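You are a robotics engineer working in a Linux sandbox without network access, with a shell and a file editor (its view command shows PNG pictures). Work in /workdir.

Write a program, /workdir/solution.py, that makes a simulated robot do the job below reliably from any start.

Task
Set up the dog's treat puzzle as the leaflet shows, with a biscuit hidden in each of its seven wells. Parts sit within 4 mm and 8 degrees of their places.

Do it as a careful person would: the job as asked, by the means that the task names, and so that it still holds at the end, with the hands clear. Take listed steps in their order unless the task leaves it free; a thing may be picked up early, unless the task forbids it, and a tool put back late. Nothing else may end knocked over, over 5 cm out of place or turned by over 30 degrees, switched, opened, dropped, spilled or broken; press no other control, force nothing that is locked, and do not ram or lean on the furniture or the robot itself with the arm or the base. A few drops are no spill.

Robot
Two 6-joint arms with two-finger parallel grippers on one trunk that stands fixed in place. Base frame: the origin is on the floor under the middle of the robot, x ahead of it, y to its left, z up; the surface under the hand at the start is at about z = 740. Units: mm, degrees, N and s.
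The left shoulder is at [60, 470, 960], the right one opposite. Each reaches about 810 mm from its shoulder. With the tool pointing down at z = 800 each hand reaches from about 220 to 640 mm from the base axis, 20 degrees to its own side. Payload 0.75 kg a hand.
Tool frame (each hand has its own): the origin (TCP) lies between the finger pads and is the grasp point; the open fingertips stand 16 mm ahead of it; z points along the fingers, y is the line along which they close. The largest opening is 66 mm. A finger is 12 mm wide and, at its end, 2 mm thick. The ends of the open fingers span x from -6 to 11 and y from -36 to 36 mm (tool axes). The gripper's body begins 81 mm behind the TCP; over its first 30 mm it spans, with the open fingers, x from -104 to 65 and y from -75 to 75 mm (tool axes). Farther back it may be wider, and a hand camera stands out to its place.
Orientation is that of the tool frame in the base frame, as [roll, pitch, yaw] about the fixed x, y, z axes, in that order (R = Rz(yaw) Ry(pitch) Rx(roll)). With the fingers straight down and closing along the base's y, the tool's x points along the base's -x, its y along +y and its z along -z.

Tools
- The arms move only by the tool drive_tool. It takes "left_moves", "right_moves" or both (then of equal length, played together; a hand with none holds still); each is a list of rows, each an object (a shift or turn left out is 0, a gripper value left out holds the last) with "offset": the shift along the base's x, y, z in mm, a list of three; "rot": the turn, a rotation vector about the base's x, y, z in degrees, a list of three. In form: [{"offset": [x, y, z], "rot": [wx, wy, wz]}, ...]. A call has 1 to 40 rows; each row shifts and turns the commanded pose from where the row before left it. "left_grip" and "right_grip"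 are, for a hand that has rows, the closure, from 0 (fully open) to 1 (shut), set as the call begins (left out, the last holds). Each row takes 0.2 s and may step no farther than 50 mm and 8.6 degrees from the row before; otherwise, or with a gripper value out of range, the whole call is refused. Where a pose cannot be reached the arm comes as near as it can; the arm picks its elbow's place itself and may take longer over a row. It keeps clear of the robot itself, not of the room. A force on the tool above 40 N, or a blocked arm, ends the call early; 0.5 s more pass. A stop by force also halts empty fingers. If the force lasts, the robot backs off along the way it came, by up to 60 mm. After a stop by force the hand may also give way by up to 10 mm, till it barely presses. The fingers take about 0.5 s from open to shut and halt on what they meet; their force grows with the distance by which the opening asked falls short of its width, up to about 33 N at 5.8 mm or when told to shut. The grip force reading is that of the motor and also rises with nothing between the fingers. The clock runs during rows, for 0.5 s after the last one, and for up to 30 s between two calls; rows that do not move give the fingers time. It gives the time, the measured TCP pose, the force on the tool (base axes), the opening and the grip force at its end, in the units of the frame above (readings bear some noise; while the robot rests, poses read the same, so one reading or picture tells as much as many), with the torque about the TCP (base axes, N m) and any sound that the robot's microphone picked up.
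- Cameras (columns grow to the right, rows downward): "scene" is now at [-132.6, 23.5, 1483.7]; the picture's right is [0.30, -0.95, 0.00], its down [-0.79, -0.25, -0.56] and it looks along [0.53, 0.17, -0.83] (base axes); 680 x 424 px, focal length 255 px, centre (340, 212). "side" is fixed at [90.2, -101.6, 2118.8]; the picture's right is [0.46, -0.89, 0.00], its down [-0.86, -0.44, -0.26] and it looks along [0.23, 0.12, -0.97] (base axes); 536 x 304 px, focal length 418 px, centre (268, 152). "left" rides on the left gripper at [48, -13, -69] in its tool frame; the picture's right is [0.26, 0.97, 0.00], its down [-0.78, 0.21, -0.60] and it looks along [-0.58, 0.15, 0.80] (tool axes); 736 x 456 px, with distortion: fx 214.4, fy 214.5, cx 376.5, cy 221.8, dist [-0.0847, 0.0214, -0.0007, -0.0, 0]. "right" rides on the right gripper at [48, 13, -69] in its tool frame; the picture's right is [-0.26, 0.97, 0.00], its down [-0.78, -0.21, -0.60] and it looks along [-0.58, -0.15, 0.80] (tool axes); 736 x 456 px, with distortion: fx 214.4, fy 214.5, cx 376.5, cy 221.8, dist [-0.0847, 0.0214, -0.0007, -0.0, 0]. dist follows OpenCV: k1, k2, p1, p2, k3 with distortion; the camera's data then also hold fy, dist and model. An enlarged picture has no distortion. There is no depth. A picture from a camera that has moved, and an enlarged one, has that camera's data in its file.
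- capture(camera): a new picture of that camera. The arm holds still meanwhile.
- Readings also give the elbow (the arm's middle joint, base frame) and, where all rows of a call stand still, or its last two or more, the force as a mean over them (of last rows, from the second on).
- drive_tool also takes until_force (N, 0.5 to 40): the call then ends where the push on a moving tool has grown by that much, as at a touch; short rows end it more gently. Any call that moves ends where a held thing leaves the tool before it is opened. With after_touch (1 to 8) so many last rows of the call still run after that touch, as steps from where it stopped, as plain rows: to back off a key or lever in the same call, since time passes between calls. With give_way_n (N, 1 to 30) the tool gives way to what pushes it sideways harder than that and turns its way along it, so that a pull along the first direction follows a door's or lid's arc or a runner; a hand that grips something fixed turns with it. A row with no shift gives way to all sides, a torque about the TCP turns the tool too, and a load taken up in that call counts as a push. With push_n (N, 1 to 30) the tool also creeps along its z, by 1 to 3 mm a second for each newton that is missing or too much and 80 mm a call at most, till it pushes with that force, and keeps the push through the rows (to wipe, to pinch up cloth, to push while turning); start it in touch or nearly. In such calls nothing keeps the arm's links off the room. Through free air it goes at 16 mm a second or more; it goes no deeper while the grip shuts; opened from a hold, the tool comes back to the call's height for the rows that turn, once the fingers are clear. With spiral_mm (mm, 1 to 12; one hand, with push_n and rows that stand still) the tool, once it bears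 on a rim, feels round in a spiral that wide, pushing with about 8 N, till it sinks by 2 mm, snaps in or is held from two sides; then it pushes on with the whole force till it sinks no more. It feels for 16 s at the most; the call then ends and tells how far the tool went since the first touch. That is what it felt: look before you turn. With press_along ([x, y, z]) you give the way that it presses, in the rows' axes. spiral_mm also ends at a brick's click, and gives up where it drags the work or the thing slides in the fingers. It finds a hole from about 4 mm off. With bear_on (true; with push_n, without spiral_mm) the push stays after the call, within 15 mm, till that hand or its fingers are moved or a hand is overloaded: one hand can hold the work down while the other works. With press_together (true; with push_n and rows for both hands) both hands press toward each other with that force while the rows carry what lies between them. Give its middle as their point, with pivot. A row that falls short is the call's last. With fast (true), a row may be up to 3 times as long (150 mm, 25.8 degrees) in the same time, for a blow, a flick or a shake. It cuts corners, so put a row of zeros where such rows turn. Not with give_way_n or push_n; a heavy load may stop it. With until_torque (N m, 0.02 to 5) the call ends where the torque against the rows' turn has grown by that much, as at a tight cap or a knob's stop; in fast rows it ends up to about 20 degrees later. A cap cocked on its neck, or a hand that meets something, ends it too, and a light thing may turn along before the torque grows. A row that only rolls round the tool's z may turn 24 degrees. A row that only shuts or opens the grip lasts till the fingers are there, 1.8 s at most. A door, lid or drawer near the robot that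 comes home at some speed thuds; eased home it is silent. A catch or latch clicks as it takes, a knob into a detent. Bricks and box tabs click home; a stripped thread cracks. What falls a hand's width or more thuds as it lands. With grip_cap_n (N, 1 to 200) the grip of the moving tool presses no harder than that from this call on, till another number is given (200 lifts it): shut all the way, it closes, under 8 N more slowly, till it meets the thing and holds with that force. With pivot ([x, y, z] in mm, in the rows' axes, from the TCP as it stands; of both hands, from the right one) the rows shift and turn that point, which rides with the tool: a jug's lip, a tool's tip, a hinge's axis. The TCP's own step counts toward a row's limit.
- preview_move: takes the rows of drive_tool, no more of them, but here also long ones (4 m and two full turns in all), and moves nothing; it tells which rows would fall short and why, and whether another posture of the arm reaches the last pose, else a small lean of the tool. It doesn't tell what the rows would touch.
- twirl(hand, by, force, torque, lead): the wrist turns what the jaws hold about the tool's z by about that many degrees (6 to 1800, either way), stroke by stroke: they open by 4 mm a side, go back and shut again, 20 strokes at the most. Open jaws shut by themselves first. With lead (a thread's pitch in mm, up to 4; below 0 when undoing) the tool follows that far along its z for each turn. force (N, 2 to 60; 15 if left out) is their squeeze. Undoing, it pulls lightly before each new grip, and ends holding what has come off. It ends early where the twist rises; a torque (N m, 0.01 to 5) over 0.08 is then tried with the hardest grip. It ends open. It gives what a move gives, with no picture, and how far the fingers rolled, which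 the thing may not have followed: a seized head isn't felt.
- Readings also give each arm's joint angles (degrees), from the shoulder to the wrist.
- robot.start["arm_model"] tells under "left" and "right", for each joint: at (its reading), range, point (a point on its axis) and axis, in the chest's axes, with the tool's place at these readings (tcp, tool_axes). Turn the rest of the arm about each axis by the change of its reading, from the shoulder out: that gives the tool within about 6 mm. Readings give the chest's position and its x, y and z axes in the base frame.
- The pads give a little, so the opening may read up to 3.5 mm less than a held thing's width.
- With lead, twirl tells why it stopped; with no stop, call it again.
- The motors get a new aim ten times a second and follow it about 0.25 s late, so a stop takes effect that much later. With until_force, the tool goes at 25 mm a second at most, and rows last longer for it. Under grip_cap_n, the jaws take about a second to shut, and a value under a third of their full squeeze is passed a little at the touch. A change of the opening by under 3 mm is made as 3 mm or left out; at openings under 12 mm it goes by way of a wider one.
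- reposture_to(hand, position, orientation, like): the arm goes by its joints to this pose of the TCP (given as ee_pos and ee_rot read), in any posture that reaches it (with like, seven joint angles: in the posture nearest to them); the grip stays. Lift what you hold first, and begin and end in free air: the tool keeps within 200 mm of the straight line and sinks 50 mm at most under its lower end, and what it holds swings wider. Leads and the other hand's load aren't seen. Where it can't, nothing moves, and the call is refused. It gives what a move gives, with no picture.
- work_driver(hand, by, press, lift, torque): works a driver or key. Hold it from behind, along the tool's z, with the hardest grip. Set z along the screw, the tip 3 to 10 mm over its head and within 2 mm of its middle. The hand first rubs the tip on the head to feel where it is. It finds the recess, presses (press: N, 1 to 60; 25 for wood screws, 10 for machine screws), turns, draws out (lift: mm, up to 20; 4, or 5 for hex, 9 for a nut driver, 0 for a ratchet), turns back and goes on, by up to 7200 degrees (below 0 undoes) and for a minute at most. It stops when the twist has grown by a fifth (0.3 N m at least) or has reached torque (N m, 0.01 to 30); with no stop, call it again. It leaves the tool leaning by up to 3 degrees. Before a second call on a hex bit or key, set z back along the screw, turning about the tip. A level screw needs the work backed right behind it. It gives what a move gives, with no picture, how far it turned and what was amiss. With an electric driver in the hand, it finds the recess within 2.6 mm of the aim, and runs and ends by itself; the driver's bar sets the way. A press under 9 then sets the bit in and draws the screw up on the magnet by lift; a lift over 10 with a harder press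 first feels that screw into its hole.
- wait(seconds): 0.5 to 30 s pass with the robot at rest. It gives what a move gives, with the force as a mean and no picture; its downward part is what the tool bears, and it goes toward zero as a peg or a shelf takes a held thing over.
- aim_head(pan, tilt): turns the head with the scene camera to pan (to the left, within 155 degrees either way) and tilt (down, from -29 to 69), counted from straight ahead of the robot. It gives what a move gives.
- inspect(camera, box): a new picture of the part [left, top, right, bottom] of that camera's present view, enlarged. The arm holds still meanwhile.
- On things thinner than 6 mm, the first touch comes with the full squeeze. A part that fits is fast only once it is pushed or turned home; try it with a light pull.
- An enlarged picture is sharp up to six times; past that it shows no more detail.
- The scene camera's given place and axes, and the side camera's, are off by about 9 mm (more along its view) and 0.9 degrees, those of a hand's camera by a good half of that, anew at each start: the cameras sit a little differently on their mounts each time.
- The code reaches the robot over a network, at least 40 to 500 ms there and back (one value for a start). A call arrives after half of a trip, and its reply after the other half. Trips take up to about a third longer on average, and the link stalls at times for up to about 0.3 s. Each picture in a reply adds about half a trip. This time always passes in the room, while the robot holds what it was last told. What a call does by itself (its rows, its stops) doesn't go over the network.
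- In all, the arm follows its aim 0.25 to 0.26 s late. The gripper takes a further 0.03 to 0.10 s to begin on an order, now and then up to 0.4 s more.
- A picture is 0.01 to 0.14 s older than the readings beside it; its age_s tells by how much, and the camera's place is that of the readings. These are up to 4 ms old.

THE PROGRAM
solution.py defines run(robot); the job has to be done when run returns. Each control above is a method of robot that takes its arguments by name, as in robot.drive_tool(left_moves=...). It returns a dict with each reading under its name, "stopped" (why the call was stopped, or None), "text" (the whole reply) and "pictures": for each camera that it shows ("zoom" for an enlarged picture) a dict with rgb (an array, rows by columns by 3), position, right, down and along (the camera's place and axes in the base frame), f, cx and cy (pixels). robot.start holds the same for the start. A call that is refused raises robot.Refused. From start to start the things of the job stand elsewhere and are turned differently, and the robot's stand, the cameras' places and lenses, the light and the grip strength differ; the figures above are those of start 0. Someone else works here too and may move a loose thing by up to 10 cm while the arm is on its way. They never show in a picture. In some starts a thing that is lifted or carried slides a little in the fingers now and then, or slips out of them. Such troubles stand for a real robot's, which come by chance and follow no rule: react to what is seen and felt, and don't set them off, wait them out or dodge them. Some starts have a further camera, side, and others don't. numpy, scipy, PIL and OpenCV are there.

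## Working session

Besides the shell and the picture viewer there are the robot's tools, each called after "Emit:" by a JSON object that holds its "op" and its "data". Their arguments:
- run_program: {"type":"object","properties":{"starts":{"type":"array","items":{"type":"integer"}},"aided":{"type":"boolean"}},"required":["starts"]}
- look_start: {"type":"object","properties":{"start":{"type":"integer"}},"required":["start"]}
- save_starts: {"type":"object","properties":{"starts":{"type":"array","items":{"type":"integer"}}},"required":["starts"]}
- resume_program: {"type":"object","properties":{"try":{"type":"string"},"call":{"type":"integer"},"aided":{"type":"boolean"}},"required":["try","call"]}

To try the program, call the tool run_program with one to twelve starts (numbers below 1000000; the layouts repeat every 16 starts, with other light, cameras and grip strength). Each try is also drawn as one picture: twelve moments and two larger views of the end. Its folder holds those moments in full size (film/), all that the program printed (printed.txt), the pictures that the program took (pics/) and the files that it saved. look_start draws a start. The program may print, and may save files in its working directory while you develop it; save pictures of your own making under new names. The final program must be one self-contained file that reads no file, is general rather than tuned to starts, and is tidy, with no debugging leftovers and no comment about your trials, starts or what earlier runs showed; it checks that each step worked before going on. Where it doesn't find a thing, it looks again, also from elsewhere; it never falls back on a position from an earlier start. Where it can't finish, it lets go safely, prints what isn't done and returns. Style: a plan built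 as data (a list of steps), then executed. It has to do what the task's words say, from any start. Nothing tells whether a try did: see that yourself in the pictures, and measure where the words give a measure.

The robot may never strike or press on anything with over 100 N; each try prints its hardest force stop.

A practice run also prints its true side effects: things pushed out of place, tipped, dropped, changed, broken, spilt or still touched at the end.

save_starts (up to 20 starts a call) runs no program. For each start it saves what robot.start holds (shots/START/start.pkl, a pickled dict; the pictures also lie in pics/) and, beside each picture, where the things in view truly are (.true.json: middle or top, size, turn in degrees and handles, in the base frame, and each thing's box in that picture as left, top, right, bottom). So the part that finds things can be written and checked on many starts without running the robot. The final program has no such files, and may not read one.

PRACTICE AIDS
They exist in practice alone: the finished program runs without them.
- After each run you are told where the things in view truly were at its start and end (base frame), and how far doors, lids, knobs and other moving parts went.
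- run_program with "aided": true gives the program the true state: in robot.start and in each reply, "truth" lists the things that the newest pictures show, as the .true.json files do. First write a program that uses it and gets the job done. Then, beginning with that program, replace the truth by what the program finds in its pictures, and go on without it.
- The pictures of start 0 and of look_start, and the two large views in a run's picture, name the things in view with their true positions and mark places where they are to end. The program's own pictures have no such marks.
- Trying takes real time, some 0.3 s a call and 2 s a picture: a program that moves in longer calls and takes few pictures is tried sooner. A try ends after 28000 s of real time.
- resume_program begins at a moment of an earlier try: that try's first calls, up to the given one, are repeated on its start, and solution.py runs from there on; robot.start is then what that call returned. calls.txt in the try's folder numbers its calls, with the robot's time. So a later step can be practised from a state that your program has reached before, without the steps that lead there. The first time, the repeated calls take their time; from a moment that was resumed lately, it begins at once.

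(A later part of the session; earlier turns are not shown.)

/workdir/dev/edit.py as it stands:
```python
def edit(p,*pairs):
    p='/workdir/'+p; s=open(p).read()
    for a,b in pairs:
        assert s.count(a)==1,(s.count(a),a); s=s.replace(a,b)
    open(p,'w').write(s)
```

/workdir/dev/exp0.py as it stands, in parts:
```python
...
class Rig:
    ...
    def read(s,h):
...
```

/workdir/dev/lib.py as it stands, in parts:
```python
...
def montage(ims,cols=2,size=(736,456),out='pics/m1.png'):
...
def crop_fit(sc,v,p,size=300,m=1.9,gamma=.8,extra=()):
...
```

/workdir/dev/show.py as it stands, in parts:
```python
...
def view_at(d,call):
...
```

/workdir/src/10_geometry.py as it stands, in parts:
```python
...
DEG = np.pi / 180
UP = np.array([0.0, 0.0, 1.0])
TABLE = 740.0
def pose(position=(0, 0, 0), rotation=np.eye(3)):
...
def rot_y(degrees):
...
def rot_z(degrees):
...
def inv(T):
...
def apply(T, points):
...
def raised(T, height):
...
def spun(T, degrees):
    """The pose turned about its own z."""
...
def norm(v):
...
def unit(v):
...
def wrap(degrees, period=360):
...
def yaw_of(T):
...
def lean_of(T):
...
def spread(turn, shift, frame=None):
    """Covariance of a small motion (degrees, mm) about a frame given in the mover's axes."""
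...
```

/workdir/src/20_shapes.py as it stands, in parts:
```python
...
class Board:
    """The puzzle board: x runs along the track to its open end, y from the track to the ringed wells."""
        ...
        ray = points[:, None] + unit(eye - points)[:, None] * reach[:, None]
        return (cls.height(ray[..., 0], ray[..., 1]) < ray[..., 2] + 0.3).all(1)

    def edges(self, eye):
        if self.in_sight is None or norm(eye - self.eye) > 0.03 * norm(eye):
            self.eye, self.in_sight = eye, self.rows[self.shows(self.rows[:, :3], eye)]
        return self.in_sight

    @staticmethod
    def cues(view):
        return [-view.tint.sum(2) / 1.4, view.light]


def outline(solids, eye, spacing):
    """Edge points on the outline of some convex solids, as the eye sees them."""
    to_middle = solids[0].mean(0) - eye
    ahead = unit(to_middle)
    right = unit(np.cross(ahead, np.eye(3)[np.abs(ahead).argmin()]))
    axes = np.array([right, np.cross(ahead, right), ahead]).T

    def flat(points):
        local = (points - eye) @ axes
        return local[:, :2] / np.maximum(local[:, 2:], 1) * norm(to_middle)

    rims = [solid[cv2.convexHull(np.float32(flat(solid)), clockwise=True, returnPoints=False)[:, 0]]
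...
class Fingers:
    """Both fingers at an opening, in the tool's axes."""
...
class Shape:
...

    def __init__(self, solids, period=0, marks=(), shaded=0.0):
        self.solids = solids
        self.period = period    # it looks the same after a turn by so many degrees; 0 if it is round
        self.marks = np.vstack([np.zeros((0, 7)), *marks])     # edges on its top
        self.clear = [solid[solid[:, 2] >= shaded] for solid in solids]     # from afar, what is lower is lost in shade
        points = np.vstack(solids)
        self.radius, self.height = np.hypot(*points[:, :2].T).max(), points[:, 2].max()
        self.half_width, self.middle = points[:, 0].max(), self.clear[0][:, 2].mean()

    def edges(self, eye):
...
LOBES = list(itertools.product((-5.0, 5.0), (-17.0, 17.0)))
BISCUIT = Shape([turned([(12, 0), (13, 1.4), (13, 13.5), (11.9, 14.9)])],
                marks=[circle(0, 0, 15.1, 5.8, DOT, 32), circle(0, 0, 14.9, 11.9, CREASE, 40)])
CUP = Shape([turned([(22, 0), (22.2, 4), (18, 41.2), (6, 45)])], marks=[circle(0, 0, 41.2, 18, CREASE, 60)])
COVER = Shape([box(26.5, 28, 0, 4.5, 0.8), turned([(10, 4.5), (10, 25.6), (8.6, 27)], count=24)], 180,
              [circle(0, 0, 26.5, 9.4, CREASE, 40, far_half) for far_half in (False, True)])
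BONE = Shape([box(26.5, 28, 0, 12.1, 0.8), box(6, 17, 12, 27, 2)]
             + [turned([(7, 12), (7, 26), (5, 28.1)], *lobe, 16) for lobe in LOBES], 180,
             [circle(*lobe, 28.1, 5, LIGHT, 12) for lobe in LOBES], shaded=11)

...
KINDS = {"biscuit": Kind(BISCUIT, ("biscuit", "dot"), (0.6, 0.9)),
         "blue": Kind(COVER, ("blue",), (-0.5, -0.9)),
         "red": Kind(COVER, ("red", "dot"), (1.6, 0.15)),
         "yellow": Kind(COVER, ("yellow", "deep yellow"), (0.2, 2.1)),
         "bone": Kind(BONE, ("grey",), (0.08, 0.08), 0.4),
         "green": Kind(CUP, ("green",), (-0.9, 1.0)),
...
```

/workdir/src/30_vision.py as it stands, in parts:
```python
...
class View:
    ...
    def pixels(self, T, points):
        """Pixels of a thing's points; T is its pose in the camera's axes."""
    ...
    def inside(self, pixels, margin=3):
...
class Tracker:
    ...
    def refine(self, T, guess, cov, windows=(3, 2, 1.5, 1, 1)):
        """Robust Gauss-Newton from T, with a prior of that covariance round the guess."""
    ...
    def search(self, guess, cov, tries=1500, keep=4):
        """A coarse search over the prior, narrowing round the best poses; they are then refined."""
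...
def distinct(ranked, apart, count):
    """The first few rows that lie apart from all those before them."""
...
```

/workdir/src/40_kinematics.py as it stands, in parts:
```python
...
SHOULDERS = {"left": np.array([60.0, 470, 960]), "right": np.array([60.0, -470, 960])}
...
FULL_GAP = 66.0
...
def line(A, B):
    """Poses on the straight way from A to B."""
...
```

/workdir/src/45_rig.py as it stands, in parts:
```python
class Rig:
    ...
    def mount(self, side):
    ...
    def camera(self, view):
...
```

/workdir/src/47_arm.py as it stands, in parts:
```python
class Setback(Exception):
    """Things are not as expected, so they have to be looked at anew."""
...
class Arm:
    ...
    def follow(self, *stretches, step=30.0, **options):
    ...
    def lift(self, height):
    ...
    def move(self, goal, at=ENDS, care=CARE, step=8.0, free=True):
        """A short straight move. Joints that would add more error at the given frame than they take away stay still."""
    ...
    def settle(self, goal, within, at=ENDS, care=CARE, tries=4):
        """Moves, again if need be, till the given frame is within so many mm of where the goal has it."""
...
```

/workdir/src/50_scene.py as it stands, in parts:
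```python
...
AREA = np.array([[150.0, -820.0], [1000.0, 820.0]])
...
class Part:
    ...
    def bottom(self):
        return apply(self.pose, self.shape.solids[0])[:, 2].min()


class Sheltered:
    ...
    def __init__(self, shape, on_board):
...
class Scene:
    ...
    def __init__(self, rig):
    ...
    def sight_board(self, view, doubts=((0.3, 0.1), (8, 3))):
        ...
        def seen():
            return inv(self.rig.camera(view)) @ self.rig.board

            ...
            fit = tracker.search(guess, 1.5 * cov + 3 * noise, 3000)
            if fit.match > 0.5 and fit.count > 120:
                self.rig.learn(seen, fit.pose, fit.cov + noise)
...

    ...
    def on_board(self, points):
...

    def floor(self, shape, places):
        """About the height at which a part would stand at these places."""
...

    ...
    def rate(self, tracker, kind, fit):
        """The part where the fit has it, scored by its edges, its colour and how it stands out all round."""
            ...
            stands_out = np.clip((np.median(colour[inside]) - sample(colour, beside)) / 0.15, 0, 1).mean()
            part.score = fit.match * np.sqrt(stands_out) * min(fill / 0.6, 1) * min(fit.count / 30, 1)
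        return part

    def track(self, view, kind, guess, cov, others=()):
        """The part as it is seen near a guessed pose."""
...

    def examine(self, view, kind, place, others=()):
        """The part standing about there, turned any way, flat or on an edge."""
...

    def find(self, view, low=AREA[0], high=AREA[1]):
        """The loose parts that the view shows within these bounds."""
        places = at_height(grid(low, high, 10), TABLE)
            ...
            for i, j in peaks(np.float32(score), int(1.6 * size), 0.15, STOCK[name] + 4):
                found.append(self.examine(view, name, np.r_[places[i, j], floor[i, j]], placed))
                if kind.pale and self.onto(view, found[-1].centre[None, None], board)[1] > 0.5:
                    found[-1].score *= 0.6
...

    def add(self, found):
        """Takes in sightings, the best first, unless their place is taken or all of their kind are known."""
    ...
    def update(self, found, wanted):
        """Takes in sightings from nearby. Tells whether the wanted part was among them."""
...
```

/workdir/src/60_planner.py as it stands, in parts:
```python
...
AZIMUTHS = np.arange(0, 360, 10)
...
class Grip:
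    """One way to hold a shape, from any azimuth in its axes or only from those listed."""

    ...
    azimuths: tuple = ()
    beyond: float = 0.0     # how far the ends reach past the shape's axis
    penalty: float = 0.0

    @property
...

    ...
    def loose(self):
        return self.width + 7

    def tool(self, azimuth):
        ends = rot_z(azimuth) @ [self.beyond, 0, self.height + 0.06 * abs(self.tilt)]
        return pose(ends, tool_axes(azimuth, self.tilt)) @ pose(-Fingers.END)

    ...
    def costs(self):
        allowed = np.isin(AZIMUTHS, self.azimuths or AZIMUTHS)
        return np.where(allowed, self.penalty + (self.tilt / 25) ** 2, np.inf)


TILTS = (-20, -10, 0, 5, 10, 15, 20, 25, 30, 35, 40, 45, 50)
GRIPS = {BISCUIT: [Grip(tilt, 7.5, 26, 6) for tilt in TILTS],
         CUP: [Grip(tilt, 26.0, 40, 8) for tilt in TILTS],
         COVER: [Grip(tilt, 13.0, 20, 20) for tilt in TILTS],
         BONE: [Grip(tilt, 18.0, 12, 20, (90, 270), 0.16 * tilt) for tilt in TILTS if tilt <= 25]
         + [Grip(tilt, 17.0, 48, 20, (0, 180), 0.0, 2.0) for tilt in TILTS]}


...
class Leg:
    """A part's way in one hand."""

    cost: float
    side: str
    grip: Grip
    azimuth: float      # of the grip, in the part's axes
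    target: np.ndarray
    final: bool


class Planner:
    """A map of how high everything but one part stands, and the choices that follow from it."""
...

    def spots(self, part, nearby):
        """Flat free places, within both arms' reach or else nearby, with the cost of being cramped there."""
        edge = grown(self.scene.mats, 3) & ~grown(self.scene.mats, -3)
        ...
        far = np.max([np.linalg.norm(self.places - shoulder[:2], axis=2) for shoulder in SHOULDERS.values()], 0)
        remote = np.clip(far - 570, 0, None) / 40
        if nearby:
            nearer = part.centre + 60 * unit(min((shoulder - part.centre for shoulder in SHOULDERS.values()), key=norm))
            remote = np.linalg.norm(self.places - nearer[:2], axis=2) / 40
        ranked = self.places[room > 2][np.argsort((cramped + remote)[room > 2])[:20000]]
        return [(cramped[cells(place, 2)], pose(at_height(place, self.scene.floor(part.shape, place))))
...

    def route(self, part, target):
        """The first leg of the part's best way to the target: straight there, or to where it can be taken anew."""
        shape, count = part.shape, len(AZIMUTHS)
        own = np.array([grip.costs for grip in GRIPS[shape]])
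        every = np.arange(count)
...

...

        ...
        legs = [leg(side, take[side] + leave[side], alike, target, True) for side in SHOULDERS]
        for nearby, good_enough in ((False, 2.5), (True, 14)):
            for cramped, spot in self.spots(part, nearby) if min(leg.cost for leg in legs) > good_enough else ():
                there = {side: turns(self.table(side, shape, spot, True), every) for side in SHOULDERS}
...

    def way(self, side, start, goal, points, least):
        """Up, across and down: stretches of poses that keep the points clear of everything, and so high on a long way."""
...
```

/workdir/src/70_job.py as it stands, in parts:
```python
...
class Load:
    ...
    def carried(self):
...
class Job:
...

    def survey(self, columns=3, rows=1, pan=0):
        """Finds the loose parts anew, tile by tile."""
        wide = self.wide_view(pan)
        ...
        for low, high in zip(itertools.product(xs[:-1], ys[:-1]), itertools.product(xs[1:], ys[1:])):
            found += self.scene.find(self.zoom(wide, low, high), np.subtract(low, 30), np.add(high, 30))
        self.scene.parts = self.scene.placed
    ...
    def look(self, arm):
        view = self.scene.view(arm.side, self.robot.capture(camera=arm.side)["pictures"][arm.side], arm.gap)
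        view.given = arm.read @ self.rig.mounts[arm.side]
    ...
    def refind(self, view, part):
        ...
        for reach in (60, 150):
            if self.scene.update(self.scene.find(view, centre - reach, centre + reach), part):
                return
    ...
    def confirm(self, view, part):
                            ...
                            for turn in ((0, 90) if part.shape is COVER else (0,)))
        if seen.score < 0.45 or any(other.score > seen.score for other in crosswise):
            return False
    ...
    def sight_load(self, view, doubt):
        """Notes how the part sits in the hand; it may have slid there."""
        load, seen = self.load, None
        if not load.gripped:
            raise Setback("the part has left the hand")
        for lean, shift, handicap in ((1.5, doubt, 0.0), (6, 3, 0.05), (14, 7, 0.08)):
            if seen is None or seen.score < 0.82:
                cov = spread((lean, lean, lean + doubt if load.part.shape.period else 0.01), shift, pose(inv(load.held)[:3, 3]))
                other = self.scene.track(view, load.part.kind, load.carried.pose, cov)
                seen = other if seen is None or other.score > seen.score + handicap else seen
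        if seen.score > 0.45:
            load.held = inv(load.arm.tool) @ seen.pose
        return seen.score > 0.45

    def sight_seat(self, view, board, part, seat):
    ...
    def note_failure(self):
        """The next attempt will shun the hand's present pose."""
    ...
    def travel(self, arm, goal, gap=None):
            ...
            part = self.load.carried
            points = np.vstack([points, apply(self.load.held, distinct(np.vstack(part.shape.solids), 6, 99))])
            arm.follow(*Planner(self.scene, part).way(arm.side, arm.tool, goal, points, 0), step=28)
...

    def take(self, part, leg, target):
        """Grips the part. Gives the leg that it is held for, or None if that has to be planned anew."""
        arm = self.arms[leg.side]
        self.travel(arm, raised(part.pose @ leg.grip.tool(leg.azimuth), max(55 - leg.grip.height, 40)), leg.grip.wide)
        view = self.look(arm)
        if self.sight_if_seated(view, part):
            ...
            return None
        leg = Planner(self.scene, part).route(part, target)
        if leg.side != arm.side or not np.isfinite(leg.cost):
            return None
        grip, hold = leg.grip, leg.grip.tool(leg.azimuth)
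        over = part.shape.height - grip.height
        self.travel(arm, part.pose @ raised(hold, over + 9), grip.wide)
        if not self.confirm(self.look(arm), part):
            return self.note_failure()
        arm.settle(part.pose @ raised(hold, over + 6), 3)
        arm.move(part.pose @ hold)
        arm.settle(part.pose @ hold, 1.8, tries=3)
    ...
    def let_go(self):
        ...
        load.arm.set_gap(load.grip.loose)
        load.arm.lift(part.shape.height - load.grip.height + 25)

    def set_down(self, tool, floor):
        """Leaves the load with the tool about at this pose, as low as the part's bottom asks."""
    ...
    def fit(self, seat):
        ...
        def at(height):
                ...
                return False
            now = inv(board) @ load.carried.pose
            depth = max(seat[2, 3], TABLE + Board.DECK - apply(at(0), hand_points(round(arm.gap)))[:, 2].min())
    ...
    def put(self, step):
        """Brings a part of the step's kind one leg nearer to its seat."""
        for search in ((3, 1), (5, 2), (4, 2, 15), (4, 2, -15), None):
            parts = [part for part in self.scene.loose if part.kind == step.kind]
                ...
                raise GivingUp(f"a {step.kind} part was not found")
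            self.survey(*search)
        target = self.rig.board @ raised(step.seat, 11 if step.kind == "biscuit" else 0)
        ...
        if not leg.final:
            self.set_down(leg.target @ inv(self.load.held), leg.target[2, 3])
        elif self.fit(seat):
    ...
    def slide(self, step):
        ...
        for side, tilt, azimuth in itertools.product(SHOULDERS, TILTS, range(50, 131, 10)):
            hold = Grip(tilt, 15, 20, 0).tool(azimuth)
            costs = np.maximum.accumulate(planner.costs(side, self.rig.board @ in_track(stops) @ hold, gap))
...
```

View /workdir/pics/m1.png

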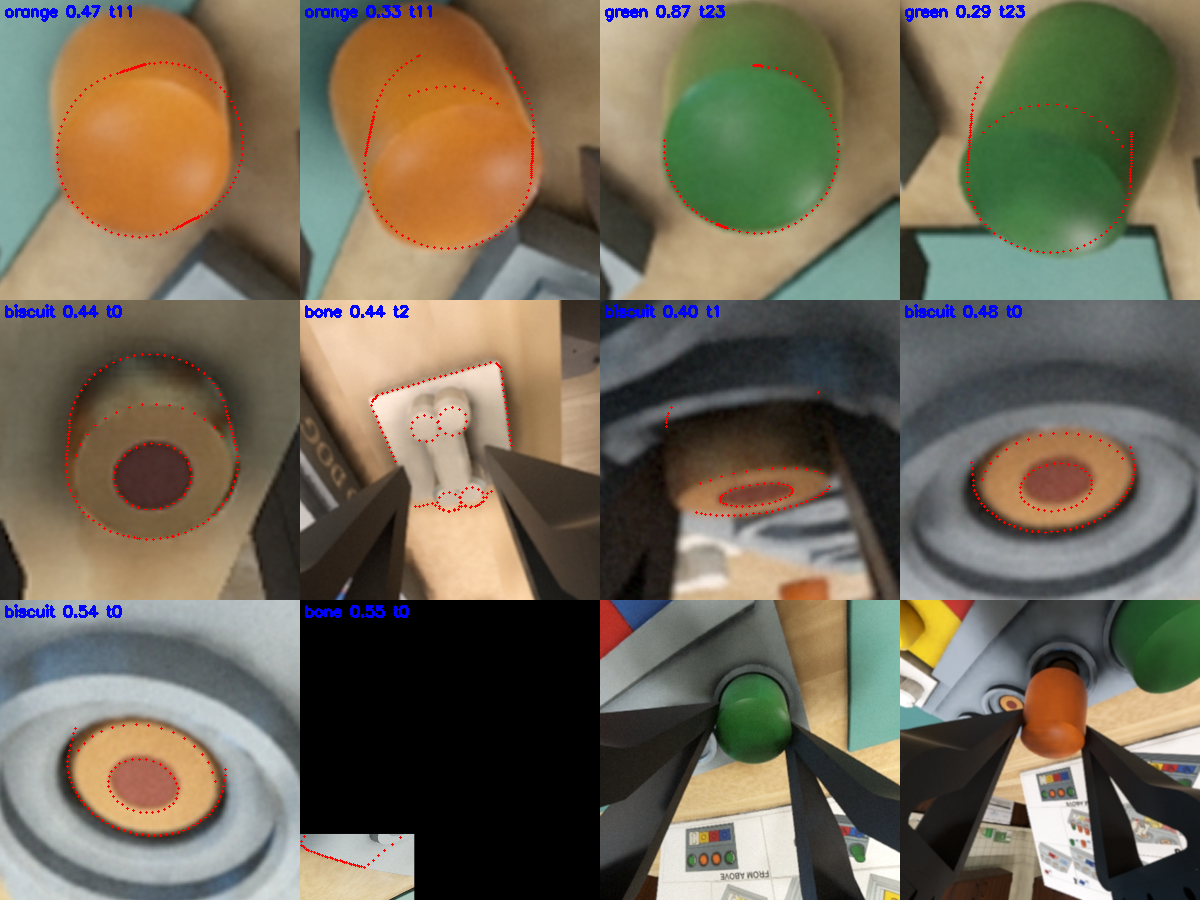

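```bash
cd /workdir && cp -r src old/src_v2 && python3 - <<'EOF'
import sys,re; sys.path.insert(0,'dev')
from edit import edit
edit('src/20_shapes.py',
('''    def __init__(self, solids, period=0, marks=(), shaded=0.0):
        self.solids = solids
''','''    def __init__(self, solids, rests, period=0, marks=(), shaded=0.0):
        self.solids, self.points = solids, np.vstack(solids)
        self.rests = rests      # the leans at which it comes to rest when it tumbles
'''),
('''        points = np.vstack(solids)
        self.radius, self.height = np.hypot(*points[:, :2].T).max(), points[:, 2].max()
        self.half_width, self.middle = points[:, 0].max(), self.clear[0][:, 2].mean()
''','''        self.radius, self.height = np.hypot(*self.points[:, :2].T).max(), self.points[:, 2].max()
        self.half_width, self.middle = self.points[:, 0].max(), self.clear[0][:, 2].mean()
        self.tipping = np.arctan2(self.half_width, self.middle) / DEG
'''),
('(11.9, 14.9)])],\n','(11.9, 14.9)])], (40, 90),\n'),
('(6, 45)])], marks=','(6, 45)])], (96, 180), marks='),
('count=24)], 180,\n','count=24)], (129, 180), 180,\n'),
('for lobe in LOBES], 180,\n','for lobe in LOBES], (100, 136, 180), 180,\n'))

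s=open('src/50_scene.py').read()
a=s.index('    def examine('); b=s.index('    def find(')
s=s[:a]+'''    def examine(self, view, kind, place, others):
        """The part standing about there, turned any way, flat or on an edge."""
        shape, to_camera = KINDS[kind].shape, inv(self.rig.camera(view))
        tracker = self.tracker(view, kind, pose(place), others)
        turn, doubt = 12 if shape.period else 0.01, 2.5 if view.name in SHOULDERS else 1.0
        found = []
        for lean, rise, bonus in ((min(200 / shape.radius, 15), 3.0, 0.0), (0.3, doubt, 0.04)):
            fits = [tracker.search(to_camera @ pose(place, rot_z(yaw)), spread((lean, lean, turn), (7, 7, 2)), 800, 3)
                    for yaw in ((0, 30, 60) if shape.period else (0,))]
            best = inv(to_camera) @ max(fits, key=lambda fit: fit.match).pose
            for quarter in (0, 90) if shape.period else (0,):
                flat = pose((*best[:2, 3], place[2]), rot_z(yaw_of(best) + quarter))
                fit = tracker.refine(to_camera @ spun(best, quarter), to_camera @ flat,
                                     spread((lean, lean, turn), (8, 8, rise)), (3, 2, 1.5, 1, 0.8, 0.8))
                sunk = max(TABLE - 4 - Part(kind, inv(to_camera) @ fit.pose).bottom, 0)
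                found.append((fit.match + bonus - 0.04 * sunk, fit))
        return self.rate(tracker, kind, max(found, key=lambda pair: pair[0])[1])

    def examine_tumbled(self, view, kind, place, others):
        """The part lying about there on its side or on its top."""
        shape, found = KINDS[kind].shape, []

        def near(guess, turn, shift):
            return self.track(view, kind, guess, spread(turn, shift, pose(UP * shape.middle, guess[:3, :3].T)), others)

        for lean, fall, quarter in itertools.product(shape.rests, range(0, 360, 30), (0, 90) if shape.period else (0,)):
            if lean < 180 or fall < max(shape.period / 2, 1):
                found.append(near(laid(shape, place, rot_z(fall) @ rot_y(lean) @ rot_z(quarter)), (7, 7, 12), (8, 8, 2.5)))
        found = [near(part.pose, 3, 1.5) for part in sorted(found, key=lambda part: -part.score)[:4]]
        return max(found, key=lambda part: part.score)

'''+s[b:]
open('src/50_scene.py','w').write(s)
edit('src/50_scene.py',
('''        return apply(self.pose, self.shape.solids[0])[:, 2].min()
''','''        return apply(self.pose, self.shape.points)[:, 2].min()

    @property
    def peak(self):
        return max(apply(self.pose, self.shape.points), key=lambda point: point[2])


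def laid(shape, place, rotation):
    """The pose of a shape that is turned so, with its middle over the place and its lowest point as high as that."""
    T = pose(place, rotation) @ pose(-UP * shape.middle)
    return raised(T, place[2] - apply(T, shape.points)[..., 2].min())
'''),
('''    def find(self, view, low=AREA[0], high=AREA[1]):
        """The loose parts that the view shows within these bounds."""''','''    def find(self, view, low, high, tumbled=None):
        """The loose parts that the view shows within these bounds; those of one kind may have tumbled."""'''),
('''                found.append(self.examine(view, name, np.r_[places[i, j], floor[i, j]], placed))
''','''                place = np.r_[places[i, j], floor[i, j]]
                found.append(self.examine(view, name, place, placed))
                if name == tumbled and found[-1].score < 0.72:
                    other = self.examine_tumbled(view, name, place, placed)
                    found[-1] = other if other.score > max(found[-1].score + 0.1, 0.55) else found[-1]
'''),
('''            part.score = fit.match * np.sqrt(stands_out) * min(fill / 0.6, 1) * min(fit.count / 30, 1)
''','''            framed = view.inside(view.pixels(fit.pose, part.shape.points)).mean()
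            part.score = fit.match * np.sqrt(stands_out) * min(fill / 0.6, 1) * min(fit.count / 30, framed / 0.8, 1)
'''),
('fit.count > 120','fit.count > 80'),
('''    def floor(self, shape, places):''','''    def in_well(self, part):
        return self.on_board(part.centre) and part.bottom < TABLE + Board.DECK - 6

    def floor(self, shape, places):'''))

edit('src/60_planner.py',
('''    beyond: float = 0.0     # how far the ends reach past the shape's axis
    penalty: float = 0.0
''','''    beyond: float = 0.0     # how far the ends reach past the shape's axis
    penalty: float = 0.0
'''),
('''        return self.width + 7
''','''        return min(self.width + 7, FULL_GAP)
'''),
('self.height + 0.06 * abs(self.tilt)]','self.height]'),
('''        allowed = np.isin(AZIMUTHS, self.azimuths or AZIMUTHS)
        return np.where(allowed, self.penalty + (self.tilt / 25) ** 2, np.inf)
''','''        return np.where(np.isin(AZIMUTHS, self.azimuths or AZIMUTHS), self.penalty, np.inf)
'''),
('''GRIPS = {BISCUIT: [Grip(tilt, 7.5, 26, 6) for tilt in TILTS],
         CUP: [Grip(tilt, 26.0, 40, 8) for tilt in TILTS],
         COVER: [Grip(tilt, 13.0, 20, 20) for tilt in TILTS],
         BONE: [Grip(tilt, 18.0, 12, 20, (90, 270), 0.16 * tilt) for tilt in TILTS if tilt <= 25]
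         + [Grip(tilt, 17.0, 48, 20, (0, 180), 0.0, 2.0) for tilt in TILTS]}
''','''

def from_above(height, width, force, azimuths=(), reach=0.0, penalty=0.0, most=50):
    return [Grip(tilt, height + 0.06 * abs(tilt), width, force, azimuths, reach * tilt, penalty + (tilt / 25) ** 2)
            for tilt in TILTS if tilt <= most]


def from_all_round(height, width, force, azimuths=()):
    return [Grip(tilt, height - 3 * np.cos(tilt * DEG), width, force, azimuths, 3 * np.sin(tilt * DEG)) for tilt in range(-175, 180, 10)]


GRIPS = {BISCUIT: from_above(7.5, 26, 6), CUP: from_above(26, 40, 8), COVER: from_above(13, 20, 20),
         BONE: from_above(18, 12, 20, (90, 270), 0.16, most=25) + from_above(17, 48, 20, (0, 180), penalty=2)}
RIGHTING_GRIPS = {BISCUIT: from_all_round(7.5, 26, 6), CUP: from_all_round(23, 40, 8),
                  COVER: from_all_round(2.3, 56, 15, (0, 180)) + from_all_round(2.3, 53, 15, (90, 270)),
                  BONE: from_all_round(7, 56, 15, (0, 180)) + from_all_round(7, 53, 15, (90, 270))}
'''),
('''    def spots(self, part, nearby):
        """Flat free places, within both arms' reach or else nearby, with the cost of being cramped there."""''','''    def spots(self, part, near=None):
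        """Flat free places near that point, or else within both arms' reach, with the cost of being cramped there."""'''),
('''        remote = np.clip(far - 570, 0, None) / 40
        if nearby:
            nearer = part.centre + 60 * unit(min((shoulder - part.centre for shoulder in SHOULDERS.values()), key=norm))
            remote = np.linalg.norm(self.places - nearer[:2], axis=2) / 40
''','''        remote = (np.clip(far - 570, 0, None) if near is None else np.linalg.norm(self.places - near[:2], axis=2)) / 40
'''),
('''        shape, count = part.shape, len(AZIMUTHS)
''','''        if lean_of(part.pose) > 33 and not self.scene.in_well(part):
            return self.righting(part)
        shape, count = part.shape, len(AZIMUTHS)
'''),
('''        for nearby, good_enough in ((False, 2.5), (True, 14)):
            for cramped, spot in self.spots(part, nearby) if''','''        nearer = part.centre + 60 * unit(min((shoulder - part.centre for shoulder in SHOULDERS.values()), key=norm))
        for near, good_enough in ((None, 2.5), (nearer, 14)):
            for cramped, spot in self.spots(part, near) if'''),
('''    def way(self''','''    def righting(self, part):
        """A leg that leaves a tumbled part nearly upright, or else turned partway, or else only easier to get at."""
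        shape, lean, legs = part.shape, lean_of(part.pose), []
        leans = {left: (4 * left / shape.tipping) ** 2 for left in range(0, int(0.65 * shape.tipping), 5)}
        leans.update({rest: 12 for rest in shape.rests if shape.tipping < rest < lean - 30})
        leans[lean] = 24
        for side, shoulder in SHOULDERS.items():
            outward = unit((part.centre - shoulder) * (1, 1, 0))
            spots = self.spots(part, shoulder + 400 * outward)[:2]
            for grip in RIGHTING_GRIPS[shape]:
                tools = part.pose @ grip.tool(AZIMUTHS)
                take = grip.costs + self.costs(side, tools, grip.wide) + (tools[:, 2, 1] / 0.12) ** 2
                azimuth = AZIMUTHS[take.argmin()]
                for left, sign, (cramped, spot) in itertools.product(leans, (-1, 1), spots):
                    if take.min() < 60 and abs(wrap(grip.tilt - sign * left)) <= 55:
                        targets = laid(shape, spot[:3, 3], rot_z(AZIMUTHS) @ rot_y(sign * left) @ rot_z(-azimuth))
                        costs = take.min() + self.costs(side, targets @ grip.tool(azimuth), grip.loose) + cramped + leans[left]
                        costs += 3 * (left > shape.tipping) * targets[:, :3, 2] @ outward
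                        legs.append(Leg(costs.min(), side, grip, azimuth, targets[costs.argmin()], False))
        return min(legs, key=lambda leg: leg.cost, default=Leg(np.inf))

    def way(self'''),
('''    side: str
    grip: Grip
    azimuth: float      # of the grip, in the part's axes
    target: np.ndarray
    final: bool
''','''    side: str = None
    grip: Grip = None
    azimuth: float = 0.0    # of the grip, in the part's axes
    target: np.ndarray = None
    final: bool = False
'''))

edit('src/70_job.py',
('''    def survey(self, columns=3, rows=1, pan=0):
        """Finds the loose parts anew, tile by tile."""''','''    def survey(self, columns=3, rows=1, pan=0, tumbled=None):
        """Finds the loose parts anew, tile by tile."""'''),
('np.add(high, 30))','np.add(high, 30), tumbled)'),
('self.survey(*search)','self.survey(*search, tumbled=step.kind)'),
('((3, 1), (5, 2), (4, 2, 15), (4, 2, -15), None)','((3, 1, 0), (5, 2, 0), (4, 2, 15), (4, 2, -15), None)'),
('''        view = self.scene.view(arm.side, self.robot''','''        if self.load is not None:
            self.load.part.pose = arm.tool @ self.load.held
        view = self.scene.view(arm.side, self.robot'''),
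('centre - reach, centre + reach), part)','centre - reach, centre + reach, part.kind), part)'),
('''        if seen.score < 0.45 or any(other.score > seen.score''','''        if seen.score < 0.38 or any(other.score > seen.score'''),
('''        load, seen = self.load, None
        if not load.gripped:
            raise Setback("the part has left the hand")
        for lean, shift, handicap in ((1.5, doubt, 0.0), (6, 3, 0.05), (14, 7, 0.08)):
            if seen is None or seen.score < 0.82:
                cov = spread((lean, lean, lean + doubt if load.part.shape.period else 0.01), shift, pose(inv(load.held)[:3, 3]))
                other = self.scene.track(view, load.part.kind, load.carried.pose, cov)
                seen = other if seen is None or other.score > seen.score + handicap else seen
        if seen.score > 0.45:
            load.held = inv(load.arm.tool) @ seen.pose
        return seen.score > 0.45
''','''        load, seen = self.load, None
        if not load.gripped:
            raise Setback("the part has left the hand")
        for lean, shift in ((1.5, doubt), (7, 3), (14, 7)):
            if seen is None or seen.score < 0.76:
                cov = spread((lean, lean, lean + doubt if load.part.shape.period else 0.01), shift, pose(inv(load.held)[:3, 3]))
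                other = self.scene.track(view, load.part.kind, load.part.pose, cov)
                seen = other if seen is None or other.score > seen.score + 0.12 else seen
        if seen.score > 0.35:
            load.held, load.part.pose = inv(load.arm.tool) @ seen.pose, seen.pose
        return seen.score > 0.35
'''),
('''        self.travel(arm, raised(part.pose @ leg.grip.tool(leg.azimuth), max(55 - leg.grip.height, 40)), leg.grip.wide)
''','''        self.travel(arm, self.above(part, part.pose @ leg.grip.tool(leg.azimuth), max(55 - part.shape.height, 21)), leg.grip.wide)
'''),
('''        leg = Planner(self.scene, part).route(part, target)
        if leg.side != arm.side or not np.isfinite(leg.cost):
            return None
        grip, hold = leg.grip, leg.grip.tool(leg.azimuth)
        over = part.shape.height - grip.height
        self.travel(arm, part.pose @ raised(hold, over + 9), grip.wide)
''','''        if self.scene.in_well(part):
            return self.tap(arm, part)
        leg = Planner(self.scene, part).route(part, target)
        if leg.side != arm.side or not np.isfinite(leg.cost):
            return None
        grip, hold = leg.grip, leg.grip.tool(leg.azimuth)
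        self.travel(arm, self.above(part, part.pose @ hold, 9), grip.wide)
'''),
('''        arm.settle(part.pose @ raised(hold, over + 6), 3)
''','''        arm.settle(self.above(part, part.pose @ hold, 6), 3)
'''),
('''    def take(self, part, leg, target):''','''    @staticmethod
    def above(part, tool, height):
        """The tool's pose raised till the fingers' ends are so high over the part."""
        return raised(tool, part.peak[2] + height - apply(tool, Fingers.END)[2])

    def tap(self, arm, part):
        """Tips a biscuit that is cocked in its well flat, with a touch on its highest edge."""
        place = part.centre + 0.8 * (part.peak - part.centre)
        tool = pose((*place[:2], TABLE + Board.DECK + 1), arm.tool[:3, :3]) @ pose(-Fingers.END)
        self.travel(arm, raised(tool, 22), 4)
        arm.settle(raised(tool, 15), 1.5)
        arm.move(tool, step=3, free=False)
        arm.lift(35)
        self.note_failure()

    def take(self, part, leg, target):'''),
('''        load.arm.lift(part.shape.height - load.grip.height + 25)
''','''        load.arm.follow(line(load.arm.tool, self.above(part, load.arm.tool, 25)), step=12)
'''),
('''self.set_down(leg.target @ inv(self.load.held), leg.target[2, 3])''','''self.set_down(leg.target @ inv(self.load.held), Part(part.kind, leg.target).bottom)'''),
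('''distinct(np.vstack(part.shape.solids), 6, 99)''','''distinct(part.shape.points, 6, 99)'''),
('''            hold = Grip(tilt, 15, 20, 0).tool(azimuth)''','''            hold = Grip(tilt, 15 + 0.06 * abs(tilt), 20, 0).tool(azimuth)'''),
('''            now = inv(board) @ load.carried.pose''','''            now = inv(board) @ load.part.pose'''),
)
EOF
cat > dev/t13.py <<'EOF'
"""t13.py run:call:kind ... : find with tumbled near the logged look"""
from show import *
ims=[]
for a in sys.argv[1:]:
    d,call,kind=a.split(':'); sc,v,ev=view_at('runs/'+d,int(call)); C=sc.rig.camera(v)
    if v.name!='scene':
        c=apply(C@inv(sc.rig.mount(v.name)),Fingers.END)[:2]; lo,hi=c-70,c+70
    else: lo,hi=AREA
    t=time.time(); F=[p for p in sc.find(v,lo,hi,kind) if p.kind==kind]
    print(a,f'{time.time()-t:.1f}s',[(round(float(p.score),2),(inv(sc.rig.board)@p.pose)[:3,3].round(1).tolist(),round(lean_of(p.pose))) for p in F])
    ims+=[crop_fit(sc,v,p,m=2.2) for p in F[:2]]
    for p in F[:1]:
        if lean_of(p.pose)>33 and v.name!='scene':
            t=time.time(); leg=Planner(sc,p).route(p,sc.rig.board); print('   leg',round(leg.cost,1),leg.side,leg.grip and (leg.grip.tilt,leg.azimuth,round(lean_of(leg.target))),f'{time.time()-t:.1f}s')
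montage(ims[:12],4,(300,300))
EOF
grep -n "SETBACK a orange" runs/013_start6/dev.txt | head -3; python3 dev/t13.py 014_start15:328:orange 014_start15:362:green 013_start6:547:orange 013_start6:560:orange 013_start6:643:orange 013_start2:250:biscuit 014_start13:139:biscuit 014_start14:304:bone
```

```text
776:[547] SETBACK a orange part is not where it was
785:[560] SETBACK a orange part is not where it was
794:[573] SETBACK a orange part is not where it was
014_start15:328:orange 3.9s [(0.47, [155.3, -95.9, -1.1], 11)]
014_start15:362:green 3.5s [(0.69, [-121.7, -135.7, -2.7], 0)]
013_start6:547:orange 4.0s [(0.59, [-191.9, 21.6, 42.6], 174)]
   leg 18.3 left (-145, np.int64(100), 96) 0.2s
013_start6:560:orange 4.2s []
013_start6:643:orange 4.4s [(0.62, [-193.6, 22.5, 42.0], 178)]
   leg 13.1 left (-125, np.int64(100), 96) 0.2s
013_start2:250:biscuit 2.9s []
014_start13:139:biscuit 0.5s [(0.76, [224.4, -228.2, -0.5], 0)]
014_start14:304:bone 18.0s [(0.77, [13.0, -139.7, 20.3], 158)]
   leg 13.9 left (-125, np.int64(0), 100) 0.3s
```

View /workdir/pics/m1.png

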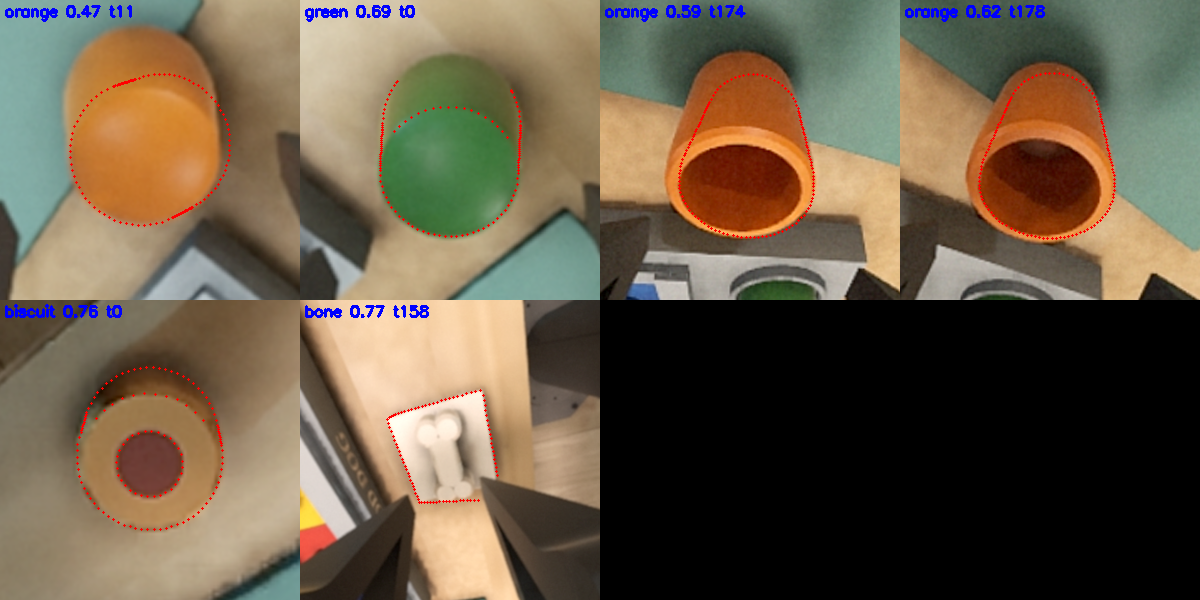

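```bash
cd /workdir && ls src dev old && wc -l src/* && cat build.sh
```

```text
dev:
ba.py
ba1.py
ba2.py
bench.py
ctl.py
ctl2.py
edit.py
exp0.py
exp2.py
exp3.py
exp4.py
fing.py
fm_left.png
fm_right.png
hook.py
kin.pkl
kin.py
kinerr.py
kinerr2.py
kinerr3.py
lag.py
layout.py
lib.py
mounts.pkl
old_arm.py
partfit.py
parts.pkl
plantest.py
raw.py
replay.py
rigs.pkl
shapefit.py
show.py
sq
state.py
summ.py
surv.py
t1.py
t10.py
t11.py
t12.py
t13.py
t2.py
t3.py
t4.py
t5.py
t6.py
t7.py
t8.py
t9.py

old:
src_v1
src_v2

src:
10_geometry.py
20_shapes.py
30_vision.py
40_kinematics.py
45_rig.py
47_arm.py
50_scene.py
60_planner.py
70_job.py
   99 src/10_geometry.py
  208 src/20_shapes.py
  205 src/30_vision.py
   54 src/40_kinematics.py
   63 src/45_rig.py
  125 src/47_arm.py
  322 src/50_scene.py
  207 src/60_planner.py
  463 src/70_job.py
 1746 total
#!/bin/bash
# build.sh final | build.sh dev [PICK] [RESUME]
cd /workdir
cat src/*.py > solution.py
if [ "$1" != final ]; then printf '\nPICK = %s\nRESUME = %s\n' "${2:-None}" "${3:-None}" >> solution.py; cat ${EXTRA:-} dev/hook.py >> solution.py; fi
python3 -c "import ast;ast.parse(open('/workdir/solution.py').read())"
```

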